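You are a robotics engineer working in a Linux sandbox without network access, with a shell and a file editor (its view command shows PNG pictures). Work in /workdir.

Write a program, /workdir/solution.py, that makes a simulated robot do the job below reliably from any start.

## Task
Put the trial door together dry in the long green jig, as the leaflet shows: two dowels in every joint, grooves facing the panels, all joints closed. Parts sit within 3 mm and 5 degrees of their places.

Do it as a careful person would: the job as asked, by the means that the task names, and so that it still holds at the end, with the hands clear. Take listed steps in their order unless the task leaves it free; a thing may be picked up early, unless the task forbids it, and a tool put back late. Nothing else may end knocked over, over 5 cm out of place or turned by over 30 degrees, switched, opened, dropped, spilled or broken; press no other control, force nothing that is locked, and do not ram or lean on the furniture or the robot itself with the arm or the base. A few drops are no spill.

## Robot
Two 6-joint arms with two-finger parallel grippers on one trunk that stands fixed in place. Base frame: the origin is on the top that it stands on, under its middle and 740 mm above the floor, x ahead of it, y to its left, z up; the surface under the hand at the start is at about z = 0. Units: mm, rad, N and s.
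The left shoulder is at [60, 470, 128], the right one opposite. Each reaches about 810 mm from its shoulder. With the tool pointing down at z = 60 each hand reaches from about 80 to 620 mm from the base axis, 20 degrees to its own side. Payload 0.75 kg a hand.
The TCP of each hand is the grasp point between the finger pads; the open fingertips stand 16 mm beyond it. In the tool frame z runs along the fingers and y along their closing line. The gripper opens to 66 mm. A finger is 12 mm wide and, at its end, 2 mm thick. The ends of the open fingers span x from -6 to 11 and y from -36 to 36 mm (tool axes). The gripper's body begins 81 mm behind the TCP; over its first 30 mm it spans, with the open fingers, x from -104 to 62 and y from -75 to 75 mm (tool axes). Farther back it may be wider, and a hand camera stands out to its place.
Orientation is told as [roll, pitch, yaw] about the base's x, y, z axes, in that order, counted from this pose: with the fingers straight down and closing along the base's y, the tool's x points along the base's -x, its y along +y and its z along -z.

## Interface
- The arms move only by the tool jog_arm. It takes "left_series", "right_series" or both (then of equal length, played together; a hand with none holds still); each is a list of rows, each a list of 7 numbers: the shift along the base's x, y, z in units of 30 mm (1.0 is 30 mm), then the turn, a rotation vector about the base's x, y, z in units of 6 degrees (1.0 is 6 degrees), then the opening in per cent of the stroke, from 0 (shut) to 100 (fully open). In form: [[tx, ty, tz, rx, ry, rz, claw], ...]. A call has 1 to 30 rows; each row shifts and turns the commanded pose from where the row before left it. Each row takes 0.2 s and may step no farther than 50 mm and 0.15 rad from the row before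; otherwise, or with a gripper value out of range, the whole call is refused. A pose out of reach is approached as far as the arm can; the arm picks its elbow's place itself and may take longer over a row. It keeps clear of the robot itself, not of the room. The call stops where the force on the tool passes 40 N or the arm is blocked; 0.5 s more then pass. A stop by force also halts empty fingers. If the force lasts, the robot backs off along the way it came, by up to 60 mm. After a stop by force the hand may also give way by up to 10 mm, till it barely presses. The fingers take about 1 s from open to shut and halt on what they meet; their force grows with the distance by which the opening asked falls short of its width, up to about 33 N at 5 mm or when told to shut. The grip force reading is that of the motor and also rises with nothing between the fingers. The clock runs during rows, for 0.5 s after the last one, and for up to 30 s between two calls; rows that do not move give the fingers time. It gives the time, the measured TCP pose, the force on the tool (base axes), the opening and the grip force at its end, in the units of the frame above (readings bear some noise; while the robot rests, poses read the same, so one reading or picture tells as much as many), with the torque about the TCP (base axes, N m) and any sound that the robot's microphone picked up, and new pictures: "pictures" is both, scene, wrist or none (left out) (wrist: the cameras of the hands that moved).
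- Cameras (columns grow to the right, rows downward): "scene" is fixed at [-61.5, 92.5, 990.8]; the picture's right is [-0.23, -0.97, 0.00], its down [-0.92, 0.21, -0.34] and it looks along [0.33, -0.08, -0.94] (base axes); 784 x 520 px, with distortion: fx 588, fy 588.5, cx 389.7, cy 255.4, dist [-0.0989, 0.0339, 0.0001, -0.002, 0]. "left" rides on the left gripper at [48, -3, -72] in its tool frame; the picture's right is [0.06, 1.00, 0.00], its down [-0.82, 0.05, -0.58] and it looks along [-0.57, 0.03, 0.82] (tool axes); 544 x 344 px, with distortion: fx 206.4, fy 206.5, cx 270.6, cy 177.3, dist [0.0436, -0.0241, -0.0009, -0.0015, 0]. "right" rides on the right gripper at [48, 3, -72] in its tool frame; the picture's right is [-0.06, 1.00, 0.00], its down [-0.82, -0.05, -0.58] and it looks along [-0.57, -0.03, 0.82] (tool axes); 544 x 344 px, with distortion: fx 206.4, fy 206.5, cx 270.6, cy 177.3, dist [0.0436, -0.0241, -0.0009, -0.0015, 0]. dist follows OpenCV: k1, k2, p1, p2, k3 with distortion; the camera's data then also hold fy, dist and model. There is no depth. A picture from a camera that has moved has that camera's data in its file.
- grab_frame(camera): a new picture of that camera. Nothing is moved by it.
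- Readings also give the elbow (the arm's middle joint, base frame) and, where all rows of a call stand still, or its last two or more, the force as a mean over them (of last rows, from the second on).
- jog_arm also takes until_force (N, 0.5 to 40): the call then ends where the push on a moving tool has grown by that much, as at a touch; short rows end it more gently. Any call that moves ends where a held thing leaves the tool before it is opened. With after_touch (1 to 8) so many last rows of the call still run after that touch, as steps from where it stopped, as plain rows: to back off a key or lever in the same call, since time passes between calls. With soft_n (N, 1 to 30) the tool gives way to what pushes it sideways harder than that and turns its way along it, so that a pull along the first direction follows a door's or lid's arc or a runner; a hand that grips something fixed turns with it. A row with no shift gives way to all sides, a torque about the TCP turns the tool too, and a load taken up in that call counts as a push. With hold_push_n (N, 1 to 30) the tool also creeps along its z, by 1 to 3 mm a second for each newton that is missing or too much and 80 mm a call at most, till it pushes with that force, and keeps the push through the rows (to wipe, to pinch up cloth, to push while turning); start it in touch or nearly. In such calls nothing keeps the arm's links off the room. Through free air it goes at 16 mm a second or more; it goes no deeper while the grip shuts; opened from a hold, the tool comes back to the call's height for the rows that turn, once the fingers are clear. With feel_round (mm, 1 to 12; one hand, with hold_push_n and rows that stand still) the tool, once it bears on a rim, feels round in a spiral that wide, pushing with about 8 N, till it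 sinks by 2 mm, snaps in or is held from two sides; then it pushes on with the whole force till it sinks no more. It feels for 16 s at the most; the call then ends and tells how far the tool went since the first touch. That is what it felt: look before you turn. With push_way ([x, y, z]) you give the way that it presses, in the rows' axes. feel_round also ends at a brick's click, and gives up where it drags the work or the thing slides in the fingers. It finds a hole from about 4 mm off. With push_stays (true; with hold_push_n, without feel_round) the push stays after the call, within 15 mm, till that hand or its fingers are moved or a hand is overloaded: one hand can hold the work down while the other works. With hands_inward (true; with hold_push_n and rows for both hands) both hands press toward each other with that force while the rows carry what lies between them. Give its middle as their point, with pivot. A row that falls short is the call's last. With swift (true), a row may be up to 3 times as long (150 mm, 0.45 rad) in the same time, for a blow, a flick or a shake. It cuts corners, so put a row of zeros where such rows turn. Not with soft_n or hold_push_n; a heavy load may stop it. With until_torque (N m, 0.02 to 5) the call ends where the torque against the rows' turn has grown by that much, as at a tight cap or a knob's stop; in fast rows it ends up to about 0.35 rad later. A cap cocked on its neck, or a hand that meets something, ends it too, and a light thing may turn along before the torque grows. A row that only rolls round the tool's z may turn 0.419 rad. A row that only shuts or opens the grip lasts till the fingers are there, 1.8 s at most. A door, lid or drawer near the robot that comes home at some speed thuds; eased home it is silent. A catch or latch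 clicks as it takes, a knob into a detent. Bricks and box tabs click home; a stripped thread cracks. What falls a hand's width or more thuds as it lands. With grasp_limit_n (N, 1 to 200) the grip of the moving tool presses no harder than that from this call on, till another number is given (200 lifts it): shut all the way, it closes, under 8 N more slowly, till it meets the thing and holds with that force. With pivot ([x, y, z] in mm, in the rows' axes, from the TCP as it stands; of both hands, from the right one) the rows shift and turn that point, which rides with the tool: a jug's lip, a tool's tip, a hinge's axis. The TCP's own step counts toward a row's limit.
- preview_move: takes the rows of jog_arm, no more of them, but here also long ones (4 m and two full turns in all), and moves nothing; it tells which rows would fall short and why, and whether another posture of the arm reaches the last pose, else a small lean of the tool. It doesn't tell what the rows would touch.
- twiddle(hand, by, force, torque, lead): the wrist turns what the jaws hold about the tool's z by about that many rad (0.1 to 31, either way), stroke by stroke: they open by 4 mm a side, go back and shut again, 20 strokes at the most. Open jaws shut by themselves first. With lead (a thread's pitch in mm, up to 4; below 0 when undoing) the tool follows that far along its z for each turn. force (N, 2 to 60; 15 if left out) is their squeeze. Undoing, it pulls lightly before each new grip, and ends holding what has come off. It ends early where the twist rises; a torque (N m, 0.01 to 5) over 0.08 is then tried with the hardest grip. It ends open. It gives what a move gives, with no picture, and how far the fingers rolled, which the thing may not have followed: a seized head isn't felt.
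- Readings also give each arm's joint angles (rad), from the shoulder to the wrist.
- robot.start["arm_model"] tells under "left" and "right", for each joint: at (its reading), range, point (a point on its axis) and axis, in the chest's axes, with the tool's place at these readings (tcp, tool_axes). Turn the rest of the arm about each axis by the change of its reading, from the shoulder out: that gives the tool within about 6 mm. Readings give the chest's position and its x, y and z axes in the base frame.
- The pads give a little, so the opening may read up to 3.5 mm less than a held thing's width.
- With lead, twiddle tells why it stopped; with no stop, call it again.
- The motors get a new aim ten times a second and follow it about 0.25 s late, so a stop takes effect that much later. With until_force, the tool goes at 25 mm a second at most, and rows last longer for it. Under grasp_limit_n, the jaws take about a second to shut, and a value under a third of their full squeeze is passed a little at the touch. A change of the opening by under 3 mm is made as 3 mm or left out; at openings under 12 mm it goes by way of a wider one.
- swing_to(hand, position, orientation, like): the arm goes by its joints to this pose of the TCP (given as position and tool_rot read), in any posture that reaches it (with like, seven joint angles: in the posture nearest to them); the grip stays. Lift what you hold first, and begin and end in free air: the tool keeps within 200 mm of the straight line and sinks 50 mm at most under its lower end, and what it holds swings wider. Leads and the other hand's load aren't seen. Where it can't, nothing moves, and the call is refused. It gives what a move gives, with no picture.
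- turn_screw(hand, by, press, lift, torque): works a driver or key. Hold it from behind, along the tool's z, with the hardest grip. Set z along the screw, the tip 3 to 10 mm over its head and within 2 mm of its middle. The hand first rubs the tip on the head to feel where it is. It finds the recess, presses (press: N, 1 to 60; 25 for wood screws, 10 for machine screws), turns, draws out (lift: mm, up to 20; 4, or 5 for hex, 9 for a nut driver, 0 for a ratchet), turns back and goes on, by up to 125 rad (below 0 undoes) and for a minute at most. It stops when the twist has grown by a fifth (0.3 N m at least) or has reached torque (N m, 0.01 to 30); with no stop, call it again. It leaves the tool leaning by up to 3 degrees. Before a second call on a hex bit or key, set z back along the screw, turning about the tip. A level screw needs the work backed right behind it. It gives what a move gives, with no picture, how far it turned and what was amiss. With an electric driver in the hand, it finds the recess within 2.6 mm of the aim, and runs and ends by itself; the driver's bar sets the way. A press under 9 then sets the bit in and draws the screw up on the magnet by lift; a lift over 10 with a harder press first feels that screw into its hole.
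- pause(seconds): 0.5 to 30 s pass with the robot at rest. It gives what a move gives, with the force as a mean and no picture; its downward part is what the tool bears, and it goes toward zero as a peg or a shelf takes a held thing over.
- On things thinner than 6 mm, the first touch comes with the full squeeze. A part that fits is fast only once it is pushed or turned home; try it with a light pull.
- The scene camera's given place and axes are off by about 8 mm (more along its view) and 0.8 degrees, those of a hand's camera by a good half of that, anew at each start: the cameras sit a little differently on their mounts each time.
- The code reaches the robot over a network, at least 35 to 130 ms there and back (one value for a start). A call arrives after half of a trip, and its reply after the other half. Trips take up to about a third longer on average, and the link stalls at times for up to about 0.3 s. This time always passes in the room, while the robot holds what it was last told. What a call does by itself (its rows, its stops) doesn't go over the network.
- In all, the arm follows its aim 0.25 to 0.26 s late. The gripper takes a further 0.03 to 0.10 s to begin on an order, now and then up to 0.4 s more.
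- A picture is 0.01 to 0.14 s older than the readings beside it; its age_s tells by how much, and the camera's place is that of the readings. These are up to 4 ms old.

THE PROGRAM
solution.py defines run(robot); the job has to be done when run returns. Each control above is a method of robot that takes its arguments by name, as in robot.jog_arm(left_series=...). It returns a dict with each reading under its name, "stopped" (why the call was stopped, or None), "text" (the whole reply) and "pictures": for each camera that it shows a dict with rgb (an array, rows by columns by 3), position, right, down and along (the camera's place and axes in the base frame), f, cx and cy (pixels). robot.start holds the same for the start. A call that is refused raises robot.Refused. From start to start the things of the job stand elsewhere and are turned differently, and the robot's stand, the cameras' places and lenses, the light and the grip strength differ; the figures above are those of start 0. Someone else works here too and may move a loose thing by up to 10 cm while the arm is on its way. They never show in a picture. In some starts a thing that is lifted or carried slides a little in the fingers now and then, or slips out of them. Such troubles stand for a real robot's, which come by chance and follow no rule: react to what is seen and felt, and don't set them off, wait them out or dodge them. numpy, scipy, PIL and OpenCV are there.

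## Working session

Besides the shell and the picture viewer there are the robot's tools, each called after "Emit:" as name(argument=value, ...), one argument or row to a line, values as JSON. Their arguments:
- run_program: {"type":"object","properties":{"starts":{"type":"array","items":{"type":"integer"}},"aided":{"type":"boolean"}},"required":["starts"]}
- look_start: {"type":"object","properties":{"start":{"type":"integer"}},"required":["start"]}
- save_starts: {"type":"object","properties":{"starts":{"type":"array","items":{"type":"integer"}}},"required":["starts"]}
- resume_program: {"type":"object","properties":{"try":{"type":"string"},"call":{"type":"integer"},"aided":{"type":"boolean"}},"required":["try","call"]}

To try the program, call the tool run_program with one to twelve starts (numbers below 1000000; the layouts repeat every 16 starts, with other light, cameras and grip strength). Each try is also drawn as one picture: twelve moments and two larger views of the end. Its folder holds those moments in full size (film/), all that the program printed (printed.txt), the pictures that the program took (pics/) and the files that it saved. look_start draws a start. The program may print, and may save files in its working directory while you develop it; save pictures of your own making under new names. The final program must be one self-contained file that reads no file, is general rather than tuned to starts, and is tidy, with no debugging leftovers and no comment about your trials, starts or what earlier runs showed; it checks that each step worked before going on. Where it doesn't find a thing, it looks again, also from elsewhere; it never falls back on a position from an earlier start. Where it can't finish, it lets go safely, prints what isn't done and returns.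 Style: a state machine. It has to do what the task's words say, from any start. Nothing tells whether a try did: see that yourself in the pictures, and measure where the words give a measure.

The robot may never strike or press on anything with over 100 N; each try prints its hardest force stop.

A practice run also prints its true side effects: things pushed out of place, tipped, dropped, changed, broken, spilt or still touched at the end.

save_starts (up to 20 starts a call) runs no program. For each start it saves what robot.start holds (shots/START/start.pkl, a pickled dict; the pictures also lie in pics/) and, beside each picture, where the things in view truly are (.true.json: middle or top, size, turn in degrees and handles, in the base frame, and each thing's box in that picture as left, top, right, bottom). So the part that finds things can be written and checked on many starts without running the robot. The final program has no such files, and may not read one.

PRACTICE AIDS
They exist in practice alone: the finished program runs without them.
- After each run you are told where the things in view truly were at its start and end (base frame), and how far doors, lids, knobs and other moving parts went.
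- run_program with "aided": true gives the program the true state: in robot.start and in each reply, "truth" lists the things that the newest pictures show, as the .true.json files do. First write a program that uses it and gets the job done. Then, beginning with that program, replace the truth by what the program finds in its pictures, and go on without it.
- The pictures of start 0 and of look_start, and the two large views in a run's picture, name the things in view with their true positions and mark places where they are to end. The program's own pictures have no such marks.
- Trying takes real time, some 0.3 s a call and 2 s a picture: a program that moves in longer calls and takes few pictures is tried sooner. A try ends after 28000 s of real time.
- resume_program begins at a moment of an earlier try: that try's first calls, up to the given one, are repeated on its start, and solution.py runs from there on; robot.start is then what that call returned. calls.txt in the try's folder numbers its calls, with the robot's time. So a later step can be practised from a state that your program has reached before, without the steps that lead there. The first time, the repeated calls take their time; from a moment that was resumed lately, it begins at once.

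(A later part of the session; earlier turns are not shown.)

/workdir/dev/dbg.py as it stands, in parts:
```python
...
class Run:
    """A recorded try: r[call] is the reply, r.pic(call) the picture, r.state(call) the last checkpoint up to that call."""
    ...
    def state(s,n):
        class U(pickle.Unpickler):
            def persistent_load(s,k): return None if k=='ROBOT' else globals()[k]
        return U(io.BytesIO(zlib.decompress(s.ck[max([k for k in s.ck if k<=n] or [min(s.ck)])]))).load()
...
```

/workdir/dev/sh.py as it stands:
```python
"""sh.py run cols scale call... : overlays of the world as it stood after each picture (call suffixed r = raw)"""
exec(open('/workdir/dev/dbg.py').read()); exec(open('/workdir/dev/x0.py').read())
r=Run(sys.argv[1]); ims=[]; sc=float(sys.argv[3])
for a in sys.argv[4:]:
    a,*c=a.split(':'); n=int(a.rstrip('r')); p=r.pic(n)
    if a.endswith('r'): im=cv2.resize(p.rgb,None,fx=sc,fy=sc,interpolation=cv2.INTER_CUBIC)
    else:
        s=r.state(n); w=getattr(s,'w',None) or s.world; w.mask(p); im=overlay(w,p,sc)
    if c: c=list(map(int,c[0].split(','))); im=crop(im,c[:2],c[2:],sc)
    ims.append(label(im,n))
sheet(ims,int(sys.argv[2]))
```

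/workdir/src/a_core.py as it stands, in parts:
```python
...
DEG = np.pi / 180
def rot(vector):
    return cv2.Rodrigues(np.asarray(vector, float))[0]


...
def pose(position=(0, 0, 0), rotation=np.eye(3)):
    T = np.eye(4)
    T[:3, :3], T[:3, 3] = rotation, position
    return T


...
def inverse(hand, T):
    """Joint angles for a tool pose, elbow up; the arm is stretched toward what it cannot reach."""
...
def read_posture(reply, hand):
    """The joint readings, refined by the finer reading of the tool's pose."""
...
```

Emit:
resume_program(
  try="016_start7",
  call=250,
)

```text
start 7: the program ran to its end; ended at 755 s after 283 calls; force stops 0; side effects: none; picture: runs/017_start7/film.png
truly, at the start (base frame, mm): 
truly, at the end (base frame, mm): 
state choose left panel done 10
ace @ self.meeting[1], up) for up in (0, 40)])
                                         ^^^^^^^^^^^^^^^^^^^^^^^^^^^^^^^^^^^^^^^^^^^^^^^^^^^^^^^^
  File "solution.py", line 1145, in choose_grip
    raise Trouble("there is no way to grip the part")
<run_path>.Trouble: there is no way to grip the part
```

```bash
cd /workdir; dev/lg 017 | grep -v "look\|grasp off\|lifted\|width\|opened" | cut -c1-130 | head -170
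```

```text
[250] CHECKPOINT press dowel under the muntin t=317
[254]   press left 0 [-0.15  0.09 10.86] [ 0.    0.53 13.93]
[255]   press 4.0 [-0.61  0.98  2.88] [ 1.3 -2.1  3.3]
[256]   press 4.0 [-1.2 -0.3  1.7] [ 2.4 -4.3  3.3]
[257]   press 9.0 [ 0.46 -2.13  1.64] [-4.1  4.9 11.2]
[258]   press 14.0 [-0.55 -1.06  1.34] [ 4.6 -6.7 12.2]
[259]   press 19.0 [ 0.15 -0.51  1.31] [-3.1  3.2 22. ]
[260]   press 24.0 [-0.03 -0.85  1.17] [-3.3  4.2 24.9]
[261]   eased [-0.15 -0.72  1.41] [ 0.2 -1.6 13.4]
[262] CHECKPOINT check dowel under the muntin t=337
[264]   RESULT dowel under the muntin [ 0.01  0.06  0.96 -0.02  0.07 -0.  ]
[264] CHECKPOINT choose dowel under the muntin t=337
[264]   grip right 9 0 0 10.7
[264] CHECKPOINT reach dowel under the right stile t=337
[267] CHECKPOINT grasp dowel under the right stile t=345
[272]   held [-0.25 -0.3  -0.08  1.31  0.22 -0.01]
[272] CHECKPOINT carry dowel under the right stile t=353
[273]   watch left 180 45 72 12
[276]   held [-0.13 -0.17  0.85  1.78  0.2  -0.  ]
[276] CHECKPOINT align dowel under the right stile t=360
[279]   align [ 0.47  0.54 -0.51 -0.01 -0.14 -0.04]
[282]   align [-0.51 -0.92 -1.68 -0.36  0.35 -0.05]
[285]   align [ 1.2  -1.29 -2.34 -0.5  -0.1   0.03]
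[288]   align [ 0.26 -0.72 -2.65 -0.18  0.02  0.01]
[288] CHECKPOINT lower dowel under the right stile t=366
[289]   lower 0.0 [-0.77  0.39 13.99  0.07  0.22 -0.01] [1.2 1.6 3.3]
[290]   lower 0.0 [ 0.26  0.19 13.52 -0.05 -0.2   0.04] [ 0.1  2.2 11.4]
[291]   lower 4.0 [ 0.33  1.4  13.21  0.61 -0.24 -0.18] [ 0.7  2.8 13.1]
[292]   lower 8.0 [-0.23  0.9  13.04  0.26 -0.28  0.44] [ 0.8  2.8 13.6]
[294]   lowered [-0.25  0.5  12.64  0.13  0.    0.49]
[294] CHECKPOINT release dowel under the right stile t=380
[299]   released dowel under the right stile [-0.03  0.12 13.45 -0.09  0.24 -0.  ]
[299] CHECKPOINT press dowel under the right stile t=384
[304]   press right 0 [ 0.11  0.2  13.45] [ 0.86 -0.22 17.32]
[305]   press 4.0 [ 0.65  0.89 13.67] [ 0.9 -0.6  9.6]
[306]   press 9.0 [-1.14 -1.27 10.5 ] [-4.2 -6.3  9.7]
[307]   press 9.0 [-0.12 -1.18  6.13] [-2.9 -4.5  8.3]
[308]   press 9.0 [ 1.56 -0.69  4.4 ] [ 0.1 -0.6 14. ]
[309]   press 14.0 [ 0.28 -0.06  1.9 ] [ 3.5  3.4 19.7]
[310]   press 14.0 [ 0.49 -0.16  1.86] [-2.4 -5.  16.9]
[311]   press 19.0 [ 0.65 -0.03  1.89] [ 2.2  3.5 28.4]
[312]   press 24.0 [0.92 0.09 1.78] [ 0.5 -1.8 31.4]
[313]   eased [0.79 0.39 2.04] [ 3.   4.9 14.2]
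[314] CHECKPOINT check dowel under the right stile t=420
[316]   RESULT dowel under the right stile [ 0.14 -0.02  1.5   0.01  0.29  0.  ]
[316] CHECKPOINT choose dowel under the right stile t=420
[316]   grip right 9 0 0 10.7
[316] CHECKPOINT reach dowel under the right stile t=420
[319] CHECKPOINT grasp dowel under the right stile t=428
[324]   held [-0.21  0.3  -0.16  0.95  0.21 -0.  ]
[324] CHECKPOINT carry dowel under the right stile t=435
[325]   watch left 180 45 72 12
[328]   held [-0.06  0.32  0.57  1.31  0.06 -0.  ]
[328] CHECKPOINT align dowel under the right stile t=444
[331]   align [ 0.25 -0.15  0.18  0.09 -0.06 -0.16]
[331] CHECKPOINT lower dowel under the right stile t=446
[332]   lower 0.0 [-0.85  0.14 15.28 -0.01  0.39 -0.19] [0.1 0.  1.7]
[333]   lower 0.0 [-0.05 -0.08 12.95  0.04  0.11  0.18] [ 0.3  0.3 12.1]
[334]   lower 0.0 [ 0.33  0.49 12.74  0.15 -0.05  0.16] [ 0.4  1.9 15.6]
[335]   lower 4.0 [-0.13  0.93 10.76  0.18 -0.29  0.08] [-2.1 -5.2  8.9]
[336]   lower 8.0 [ 0.    1.47  9.66  0.57 -0.03 -0.05] [ 0.8  1.3 17.3]
[338]   lowered [ 0.13  0.72  9.35  0.25  0.02 -0.01]
[338] CHECKPOINT release dowel under the right stile t=460
[343]   released dowel under the right stile [ 0.04  0.14  8.84 -0.1   0.38 -0.  ]
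[343] CHECKPOINT press dowel under the right stile t=465
[347]   press right 0 [0.26 0.23 8.84] [ 0.38  0.92 12.07]
[348]   press 4.0 [-0.16  0.87 10.54] [ 0.3  1.6 11.3]
[349]   press 9.0 [ 0.92  1.02 10.69] [-2.8 -4.3  8.7]
[350]   press 14.0 [-0.72 -0.24 10.42] [ 4.7  6.5 12.6]
[351]   press 19.0 [ 0.88 -0.62  2.01] [-0.4 -1.2 13.8]
[352]   press 19.0 [ 0.38 -0.68  1.83] [ 5.   5.5 17.1]
[353]   press 24.0 [ 1.56 -0.67  1.96] [ 0.6 -1.9 28.5]
[354]   eased [ 1.03 -0.43  2.08] [-1.3 -4.6 11.4]
[355] CHECKPOINT check dowel under the right stile t=494
[357]   RESULT dowel under the right stile [ 0.23 -0.01 -0.26  0.02  0.32  0.  ]
[357] CHECKPOINT choose dowel under the right stile t=494
[357]   grip left 20 0 30 34.8
[357] CHECKPOINT reach right stile t=494
[360] CHECKPOINT grasp right stile t=504
[367]   held [-0.    0.52  0.93  0.01  0.    0.  ]
[367] CHECKPOINT carry right stile t=513
[368]   watch right 180 57 72 12
[371]   held [-0.04  1.14  1.78 -0.18  0.   -0.52]
[371] CHECKPOINT align right stile t=524
[374]   align [ 1.67  0.39 -3.85  0.48  0.18 -0.08]
[377]   align [ 0.87  0.97 -3.6   0.6   0.01 -0.09]
[380]   align [ 1.86  1.4  -2.29  0.27  0.11  0.29]
[383]   align [-1.24 -0.17 -1.01 -0.02  0.21 -0.07]
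[386]   align [-0.15  1.37  0.55  0.23 -0.05 -0.2 ]
[389]   align [-0.23  0.57  0.51  0.05  0.13  0.24]
[389] CHECKPOINT lower right stile t=533
[390]   lower 0.0 [-1.06  1.11 21.71  0.19  0.15 -0.  ] [  6.7 -11.6   4.7]
[391]   lower 0.0 [-0.41 -0.09 18.53  0.04  0.04 -0.01] [  8.6 -13.    6.6]
[392]   lower 0.0 [-0.15 -0.47 18.41 -0.26 -0.23 -0.2 ] [  7.5 -13.1   7.3]
[393]   lower 4.0 [-0.83 -1.81 11.23 -0.07  0.34  0.15] [ 3.7 -5.3 12.4]
[394]   lower 4.0 [ 0.48 -0.4  10.71 -0.29 -0.48 -0.28] [ 2.9 -5.4  5.5]
[395]   lower 8.0 [2.1  1.3  3.43 0.37 0.56 0.48] [ 4.1 -5.3 12.1]
[397]   lowered [ 0.94  0.34  3.67 -0.17  1.08  0.3 ]
[397] CHECKPOINT release right stile t=553
[402]   released right stile [ 0.05 -0.    3.58 -0.27  0.5   0.04]
[402] CHECKPOINT press right stile t=558
[408]   press right 5 [1.46 0.89 3.72] [1.14 1.12 7.87]
[409]   press 4.0 [ 0.38 -1.69  4.02] [-0.5 -0.9 -2.4]
[410]   press 9.0 [-0.63  1.81  1.38] [ 2.4  5.5 13. ]
[411]   press 9.0 [ 0.6  -0.27  1.59] [ 5.2  9.4 12.7]
[412]   press 14.0 [-0.39  0.63  1.42] [-5.1 -7.3 10.4]
[413]   press 19.0 [0.87 1.51 0.96] [ 0.4  1.6 27.4]
[414]   press 24.0 [-2.07  0.52  0.86] [-1.7 -0.6 26.3]
[415]   eased [-2.23  0.79  1.22] [ 4.9 10.  17.1]
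[416] CHECKPOINT check right stile t=589
[418]   RESULT right stile [ 0.07 -0.04  1.39  0.08  0.49  0.03]
[418] CHECKPOINT choose right stile t=589
[418]   grip right 20 0 25 27.5
[418] CHECKPOINT reach right panel t=589
[420] CHECKPOINT grasp right panel t=593
[425]   held [-0.02  1.67  3.28  0.09 -0.15 -0.12]
[425] CHECKPOINT carry right panel t=600
[426]   watch left 180 45 82 12
[430]   held [-0.43  1.68  4.75 -0.33  0.01 -0.02]
[430] CHECKPOINT align right panel t=614
[433]   align [ 0.2   0.67 -3.54 -0.9   0.18  0.14]
[436]   align [-0.22  0.19 -2.83 -0.36  0.03  0.04]
[436] CHECKPOINT slide right panel t=619
[437]   slid [ 0.25  0.45 -1.3  -0.14  0.09 -0.04] [ 7.1 11.6  3.6]
[439]   slid [ 0.64 -0.    0.03 -0.11  0.98 -0.07]
[442]   swung [ 0.58 -0.59 -0.06 -0.05  0.19 -0.24] [-5.2 -9.7 -5. ]
[445]   align [ 0.73 -0.58  0.73 -0.16  0.05 -0.04]
[445] CHECKPOINT lower right panel t=625
[446]   lower 0.0 [-1.43  1.7  17.84  0.19 -0.    0.25] [ 6.1 11.3  4.1]
[447]   lower 0.0 [ 0.06 -0.06 12.01 -0.04 -0.13 -0.06] [ 5.9 10.8  2.6]
[448]   lower 0.0 [ 0.04 -0.38  7.21  0.03 -0.17 -0.04] [ 4.6 10.4  2.8]
[449]   lower 0.0 [-0.1  -0.29  1.82 -0.    0.11 -0.05] [0.5 1.3 2.5]
[450]   lower 0.0 [ 0.41  1.24 -0.15  0.22 -0.4  -0.08] [ 5.4 11.5  2.6]
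[451]   lower 4.0 [-1.    0.99 -0.25  0.09  0.26  0.29] [-0.9 -1.2  3.2]
[452]   lower 8.0 [-1.03  0.88 -0.52  0.19 -0.35 -0.08] [2.9 7.7 6.7]
[454]   lowered [-0.31 -0.38  0.6   0.13  0.37  0.07]
[454] CHECKPOINT release right panel t=641
[459]   released right panel [ 0.11  0.05 -2.4   0.    0.15  0.02]
[459] CHECKPOINT check right panel t=646
[461]   RESULT right panel [ 0.11  0.04 -2.31 -0.    0.18  0.04]
[461] CHECKPOINT choose right panel t=646
[461]   grip left 20 0 0 13.8
[461] CHECKPOINT reach muntin t=646
[464] CHECKPOINT grasp muntin t=658
[471]   held [ 1.68 -0.5  -0.2  -0.16 -0.55  0.05]
[471] CHECKPOINT carry muntin t=667
[473]   watch right 180 45 82 34
[476]   held [ 1.66 -0.67 -0.34 -0.19 -0.54  0.02]
[476] CHECKPOINT align muntin t=682
[479]   align [ 0.97 -1.83 -0.19 -0.13  0.04  0.01]
[482]   align [ 0.8  -0.66 -1.17  0.13  0.04 -0.05]
[485]   align [ 0.46 -0.84 -1.21  0.07  0.18  0.39]
[485] CHECKPOINT slide muntin t=687
[486]   slid [ 2.98  0.55  0.81  0.17 -0.05  0.49] [-6.6 12.1 -7.8]
[488]   slid [3.79 0.31 0.69 0.2  0.32 0.49]
[491]   swung [1.5  1.65 0.46 0.36 0.06 0.02] [  7.3 -10.4   5.5]
[494]   align [ 1.11  0.44  1.12 -0.21  0.02  0.37]
[497]   align [ 1.85  1.22  0.25 -0.01 -0.16  0.09]
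[500]   align [ 0.29  1.61 -0.87  0.25  0.23  0.31]
[503]   align [ 1.96  1.36 -0.79  0.18 -0.27 -0.29]
[506]   align [0.45 0.43 0.12 0.02 0.08 0.08]
[506] CHECKPOINT lower muntin t=699
[507]   lower 0.0 [ 0.27  1.74 20.74  0.22 -0.09  0.34] [ 6.4 -9.3  6. ]
[508]   lower 0.0 [ 0.8   0.84 19.8  -0.09 -0.3  -0.05] [ 6.5 -8.1  7.9]
[509]   lower 4.0 [-0.92  0.06 15.5   0.01 -0.06  0.3 ] [2.2 0.3 7.1]
[510]   lower 4.0 [ 0.6  -0.45 14.41 -0.57 -0.14 -0.05] [ 6.  -7.7  7.4]
[511]   lower 8.0 [ 0.76  1.25  9.91  0.25 -0.24  0.12] [ 0.2 -1.  11.7]
[513]   lowered [ 0.31  0.96 10.04  0.29 -0.14  0.19]
[513] CHECKPOINT release muntin t=717
[518]   released muntin [-0.41  0.03 10.56 -0.04  0.05 -0.  ]
```

View /workdir/runs/017_start7/film.png

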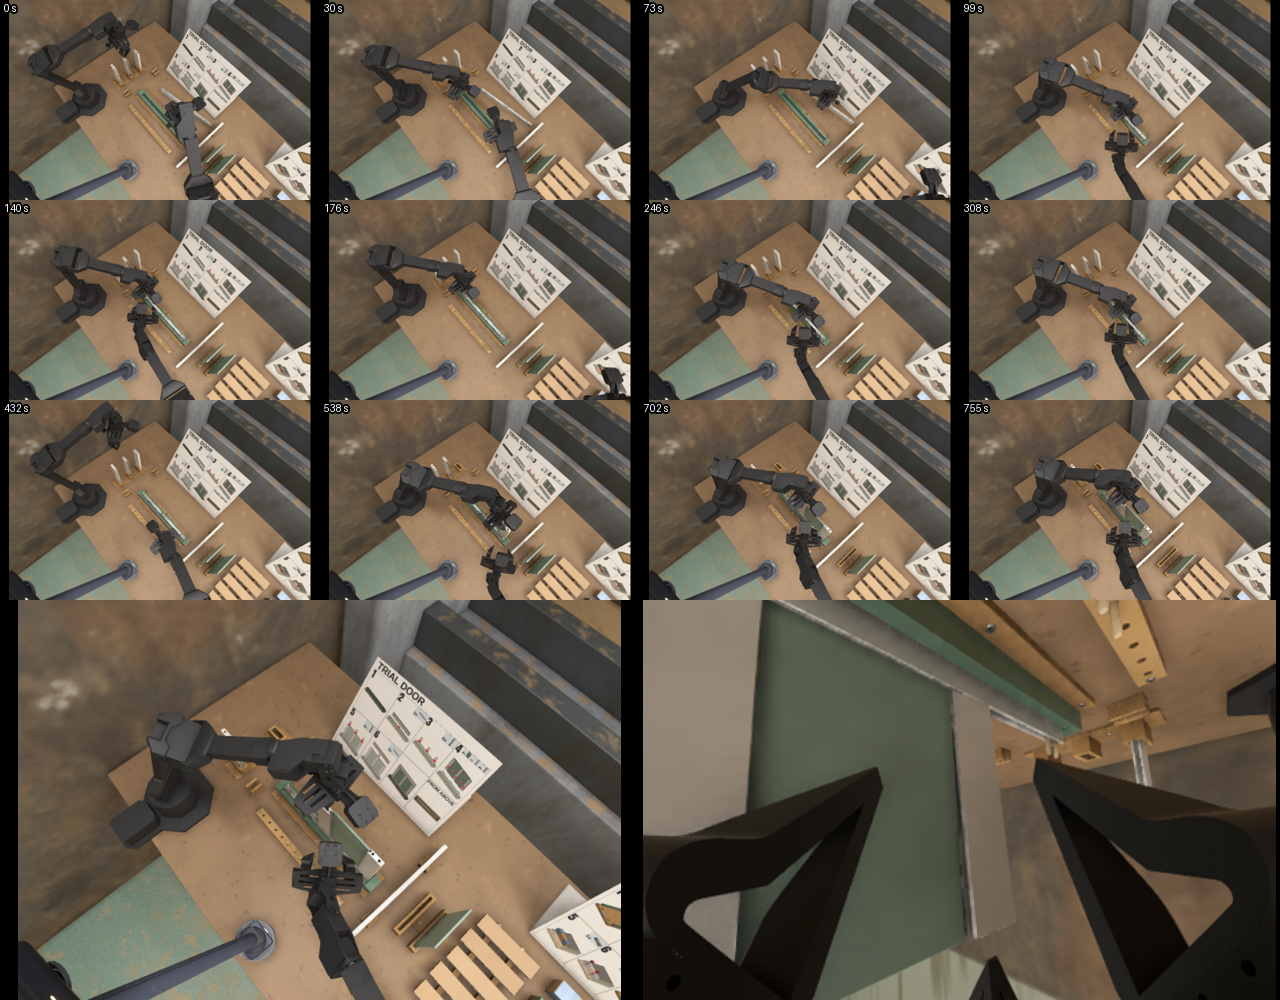

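```bash
cd /workdir && dev/lg 017 | grep "^.\(42[0-9]\|43[0-9]\|45[89]\|46.\|47.\|48.\|5[123].\)" | grep "look\|press\|RESU\|grip\|grasp off" | cut -c1-130;  python3 dev/sh.py 017_start7 2 1.6 435 436 484 485 532 533
```

```text
[420]   look right 0.82/278 0.98/94 0.78/145
[421]   grasp off [ 0.84 -0.46 -0.56]
[425]   look right 0.80/289 0.99/98 0.93/175 0.00/0 0.00/0 0.90/155 0.63/143
[429]   look left 0.00/0 0.00/0 0.00/0 0.00/0 0.00/0 0.73/364 0.96/153
[430]   look right 0.88/148 0.93/67 0.00/0 0.00/0 0.00/0 0.00/0 0.46/95
[432]   look left 0.00/0 0.00/0 0.00/0 0.00/0 0.00/0 0.86/214 0.47/154
[433]   look right 0.86/144 0.96/81 0.00/0 0.00/0 0.00/0 0.00/0 0.62/138
[435]   look left 0.00/0 0.00/0 0.00/0 0.00/0 0.00/0 0.86/228 0.43/155
[436]   look right 0.81/140 0.95/84 1.00/16 0.00/0 0.00/0 0.00/0 0.69/151
[438]   look left 0.00/0 0.00/0 0.00/0 0.00/0 0.00/0 0.90/149 0.63/122
[439]   look right 0.73/132 0.94/87 0.00/0 0.00/0 0.00/0 0.74/19 0.71/85
[458]   look left 0.00/0 0.00/0 0.00/0 0.00/0 0.00/0 0.40/174 0.96/73
[459]   look right 0.44/236 0.96/97 0.00/0 0.00/0 0.00/0 0.12/24 0.40/82
[460]   look left 0.00/0 0.00/0 0.00/0 0.00/0 0.00/0 0.32/216 0.96/74
[461]   look right 0.44/233 0.92/97 0.00/0 0.00/0 0.00/0 0.12/24 0.37/83
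[461]   RESULT right panel [ 0.11  0.04 -2.31 -0.    0.18  0.04]
[461]   grip left 20 0 0 13.8
[464]   look left 0.00/0 0.00/0 1.00/146
[465]   grasp off [-0.98  1.38 -0.68]
[466]   grasp off [-1.21 -1.65  0.69]
[467]   grasp off [1.57 0.38 0.48]
[471]   look left 0.00/0 0.00/0 0.00/0 0.00/0 0.00/0 0.00/0 0.92/171
[475]   look right 0.98/247 0.69/87 0.84/155 0.44/18 0.55/31 0.96/127 0.49/322
[476]   look left 0.74/213 0.97/114 0.77/47 0.00/0 0.00/0 0.86/69 0.70/162
[478]   look right 0.98/250 0.80/88 0.88/146 0.48/23 0.68/25 0.84/125 0.61/221
[479]   look left 0.75/198 0.94/115 0.98/48 0.00/0 0.00/0 0.86/80 0.72/152
[481]   look right 0.98/250 0.80/86 0.86/146 0.41/22 0.58/24 0.91/88 0.79/256
[482]   look left 0.76/193 0.95/114 0.93/45 0.00/0 0.00/0 0.83/82 0.74/150
[484]   look right 0.98/250 0.81/84 0.81/147 0.65/20 0.58/24 0.96/85 0.78/267
[485]   look left 0.82/196 0.95/112 1.00/48 0.00/0 0.00/0 0.89/83 0.70/151
[487]   look right 0.98/250 0.70/86 0.83/144 0.85/20 0.67/30 0.67/99 0.69/221
[488]   look left 0.74/200 0.98/111 0.79/48 0.00/0 0.00/0 0.11/54 0.71/156
[512]   look right 0.97/249 0.74/86 0.86/147 0.00/0 0.00/0 0.60/60 0.77/222
[513]   look left 0.78/203 0.98/112 1.00/48 0.00/0 0.00/0 0.06/70 0.74/144
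[517]   look right 0.97/247 0.72/86 0.81/147 0.00/0 0.00/0 0.71/83 0.80/261
[518]   look left 0.63/271 0.98/107 0.86/43 0.00/0 0.00/0 0.18/87 0.88/154
[518] CHECKPOINT press muntin t=721
[521]   look left 0.75/181 0.96/112 0.89/45 0.00/0 0.00/0 0.07/14 0.64/121
[522]   press left 0 [-0.37  0.13 10.52] [ 0.45  0.63 14.44]
[523]   press 4.0 [-0.78  0.6   9.89] [ 0.4 -0.6  0. ]
[524]   press 9.0 [ 0.6  -0.89  6.63] [-5.2  7.5  2.7]
[525]   press 9.0 [-1.4   0.74  6.01] [-0.1 -0.5  3.5]
[526]   press 14.0 [ 1.12 -1.49  3.52] [-1.1  0.9 11.8]
[527]   press 14.0 [-0.87 -0.04  1.69] [ 2.3 -3.2  8.6]
[528]   press 19.0 [-1.73 -0.38  1.54] [-7.2  7.9 15.1]
[529]   press 24.0 [-0.92 -0.46  1.53] [-4.8  4.7 18.6]
[532]   look right 0.98/245 0.73/85 0.83/122 0.00/0 0.00/0 0.43/79 0.72/251
[533]   look left 0.72/180 0.97/112 0.96/47 0.00/0 0.00/0 0.09/32 0.55/126
[533]   RESULT muntin [-0.11 -0.09  1.46 -0.21 -0.03  0.22]
[533]   grip left 20 0 5 45.0
```

View /workdir/pics/a.png

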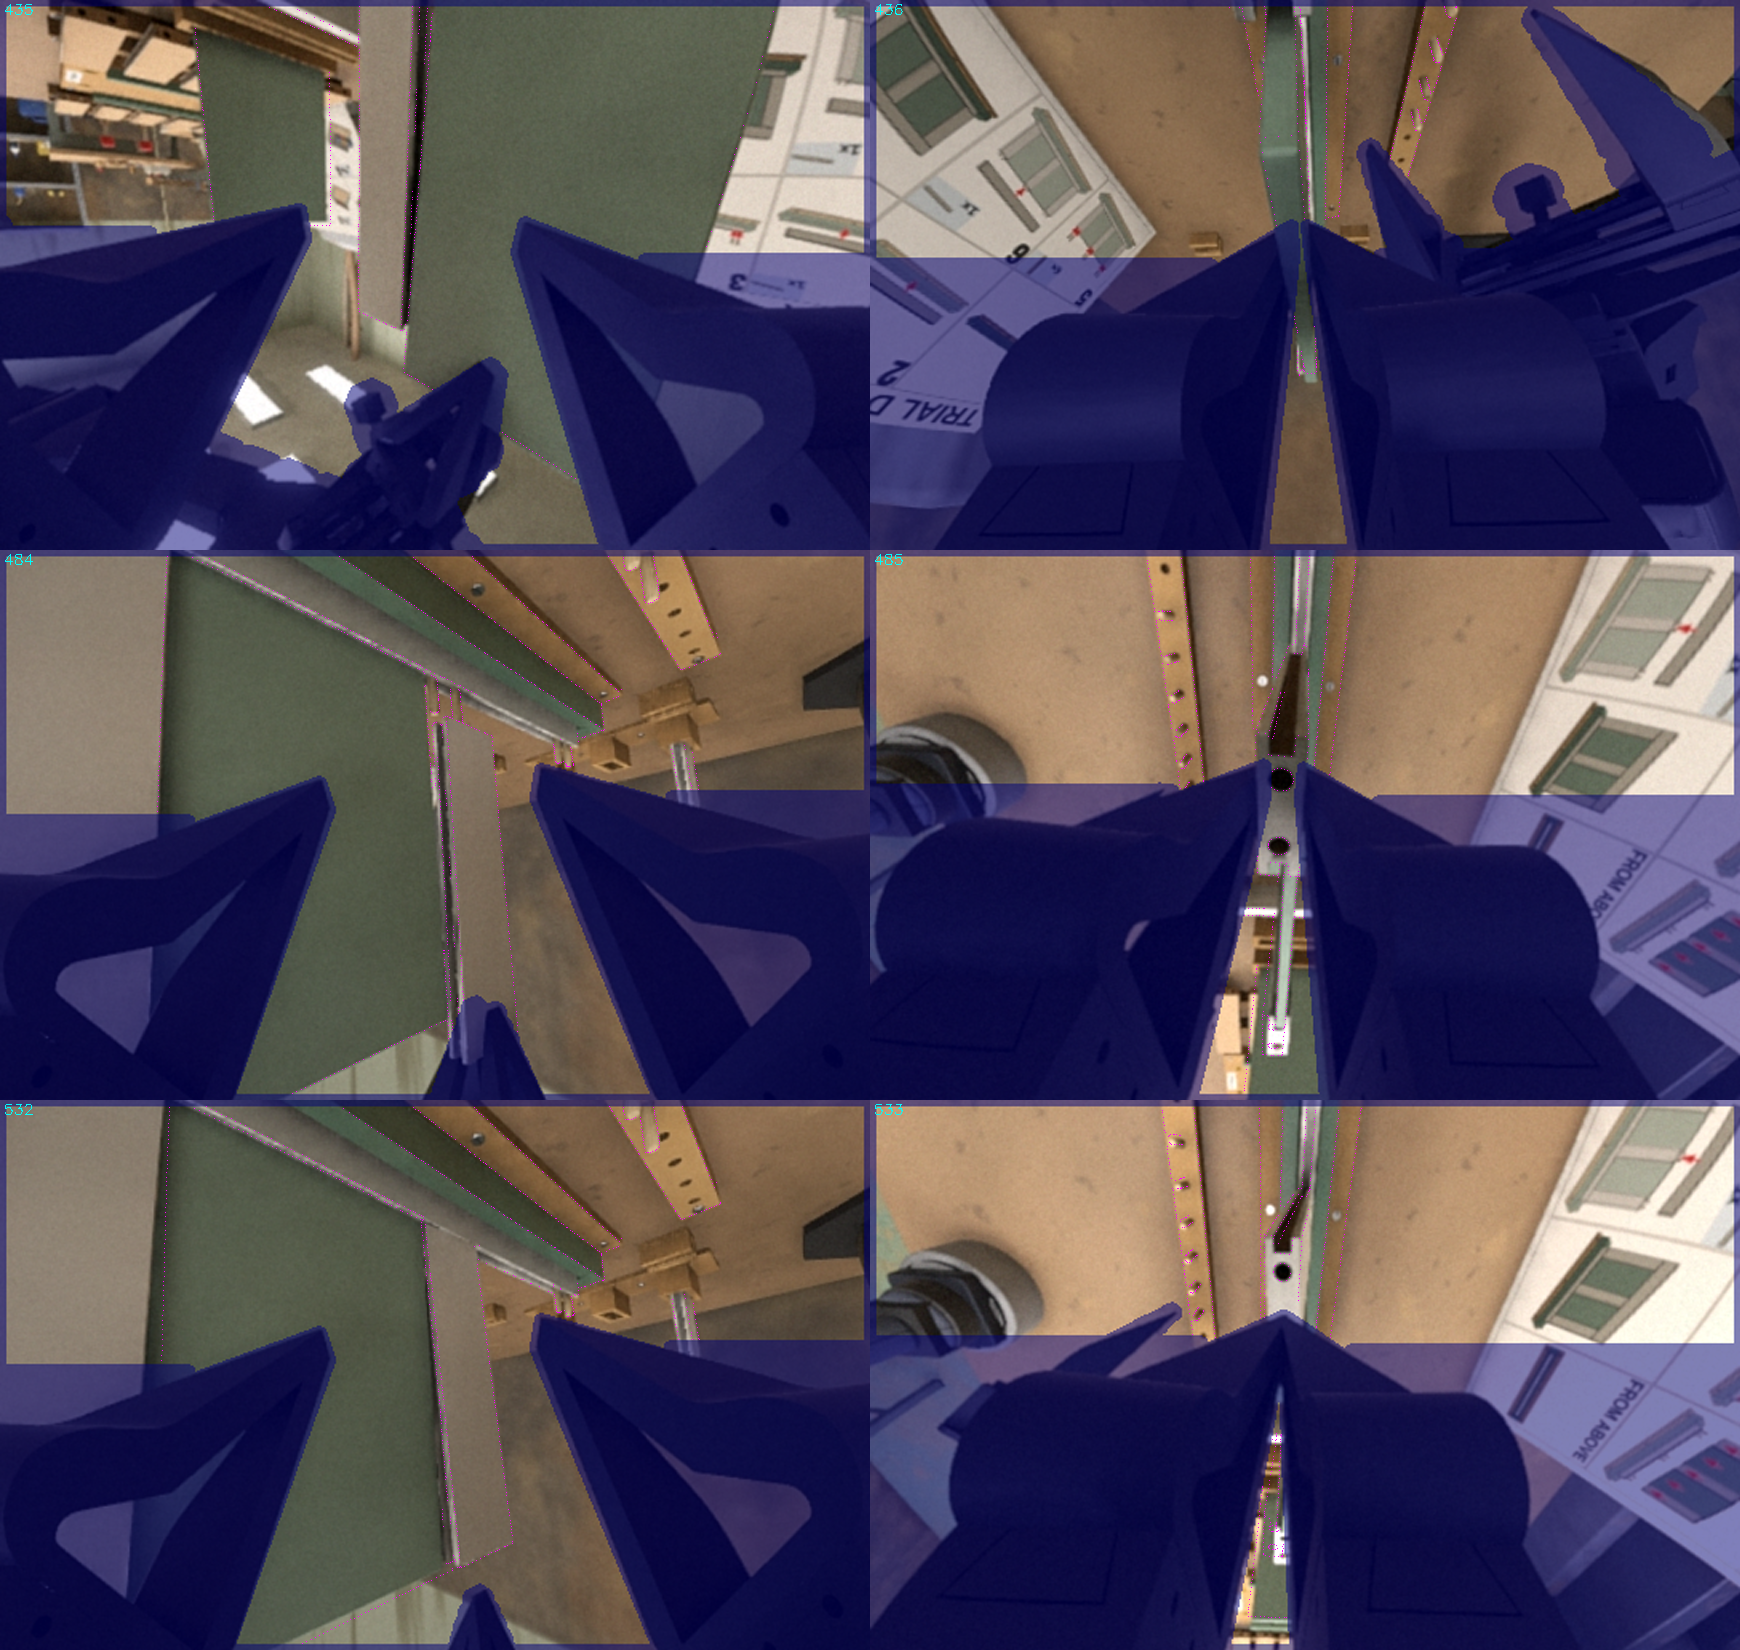

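```bash
cd /workdir && python3 dev/sh.py 017_start7 4 6 485r:258,215,36,100 488r:258,215,36,100 518r:258,215,36,100 532r:285,215,36,100; cat dev/jt.py; python3 - <<'E'
exec(open('/workdir/dev/dbg.py').read())
r=Run('017_start7')
aim=r.state(476).rig.arms['left'].aim; q0=read_posture(r[476],'left'); c0=inverse('left',aim)
print(q0/DEG,(c0-q0)/DEG)
for n in range(477,512):
    d=r[n]
    if d['call']=='jog_arm' and 'left_series' in d['args']:
        for row in d['args']['left_series']: aim=pose(aim[:3,3]+30*np.array(row[:3]),rot(np.array(row[3:6])*6*DEG)@aim[:3,:3])
        c=inverse('left',aim); q=read_posture(d,'left'); print(n,len(d['args']['left_series']),'dcmd',(c-c0)/DEG,'dq',(q-q0)/DEG,'lead',(c-q)/DEG); c0,q0=c,q
E
```

```text
"""joint table: command minus measurement after every call"""
exec(open('/workdir/dev/dbg.py').read()); exec(open('/workdir/dev/x0.py').read())
def table(name,hand):
    r=Run(name); out=[]; last=None
    for n in sorted(r.ck):
        s=r.state(n); g=getattr(s,'g',None) or s.rig; q=read_posture(r[n],hand); c=inverse(hand,g.arms[hand].aim)
        if last is None or np.abs(q-last).max()>0: out.append((n,q,c,r[n],g.arms[hand]))
        last=q
    return out
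if __name__=='__main__':
    last=0
    for n,q,c,d,a in table(sys.argv[1],sys.argv[2]):
        print(n,'q',np.round(q/DEG,1),'dq',np.round((q-last)/DEG,1),'c-q',np.round((c-q)/DEG,2)); last=q
[ 56.9   17.24  61.95  -5.47 101.49 -31.2 ] [-0.35 -0.92 -0.09 -0.19 -0.35 -0.45]
477 5 dcmd [ 0.86  3.42 -5.38  1.15  2.67  1.12] dq [ 0.71  3.36 -5.2   0.69  2.01  0.72] lead [-0.19 -0.86 -0.27  0.26  0.3  -0.05]
480 2 dcmd [ 0.   -2.34  1.37 -0.57 -0.71  0.  ] dq [ 0.01 -0.18  0.42 -0.13 -0.1  -0.01] lead [-0.2  -3.02  0.69 -0.17 -0.3  -0.04]
483 2 dcmd [ 0.   -0.14  0.12  0.55 -0.08  0.18] dq [ 0.   -0.08  0.14  0.12 -0.09  0.53] lead [-0.2  -3.08  0.67  0.25 -0.29 -0.39]
486 6 dcmd [ 0.61  3.79 -3.58 -0.58  1.34  0.58] dq [ 0.32  1.86 -3.27 -0.28  1.5   0.26] lead [ 0.09 -1.15  0.37 -0.05 -0.45 -0.07]
489 9 dcmd [-0.78 -4.77  5.34  1.64 -4.47 -0.83] dq [-0.4  -2.56  4.37  1.12 -3.98 -0.49] lead [-0.29 -3.35  1.34  0.47 -0.94 -0.41]
492 2 dcmd [ 0.37 -0.19  0.52  0.06 -0.48  0.68] dq [-0.02 -0.82  1.33  0.18 -1.2   0.43] lead [ 0.1  -2.73  0.52  0.34 -0.22 -0.16]
495 2 dcmd [ 0.09  2.05  0.   -0.66  0.   -0.55] dq [ 0.05  0.01  0.19 -0.17 -0.07 -0.21] lead [ 0.13 -0.68  0.33 -0.15 -0.15 -0.5 ]
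498 2 dcmd [ 0.03  0.   -0.78  0.64  0.25  0.61] dq [ 0.16  0.17 -0.09 -0.08  0.22  0.32] lead [ 0.01 -0.85 -0.36  0.57 -0.12 -0.2 ]
501 2 dcmd [ 0.18 -2.33  1.28 -0.81 -0.63 -0.49] dq [ 0.12 -0.31  0.52 -0.35 -0.57 -0.48] lead [ 0.06 -2.87  0.4   0.11 -0.18 -0.22]
504 2 dcmd [ 0.    2.14 -1.03  0.57  0.41  0.61] dq [-0.02  0.1  -0.33  0.31  0.3   0.39] lead [ 0.08 -0.83 -0.3   0.38 -0.07 -0.01]
507 4 dcmd [ 0.05 -2.32  2.07 -0.62 -1.26  0.07] dq [ 0.08 -0.13  0.66 -0.32 -0.42  0.28] lead [ 0.04 -3.02  1.11  0.07 -0.92 -0.22]
508 4 dcmd [ 0.02 -0.09  0.59  0.51 -0.47 -0.56] dq [ 0.01 -0.41  0.81  0.01 -0.77 -0.35] lead [ 0.06 -2.7   0.89  0.58 -0.62 -0.43]
509 22 dcmd [ 0.    2.53  0.39  0.03 -0.17  0.59] dq [ 0.14  0.12  0.64  0.13 -0.51  0.52] lead [-0.08 -0.29  0.64  0.47 -0.28 -0.36]
510 22 dcmd [-0.44 -2.26  1.04 -0.01 -0.89 -0.57] dq [-0.32 -0.59  1.09  0.25 -1.04 -0.62] lead [-0.19 -1.95  0.58  0.21 -0.13 -0.31]
511 22 dcmd [ 0.45  2.53  0.41 -0.54  0.01  0.59] dq [ 0.33  0.51  0.11 -0.57  0.03  0.41] lead [-0.07  0.07  0.88  0.24 -0.15 -0.14]
```

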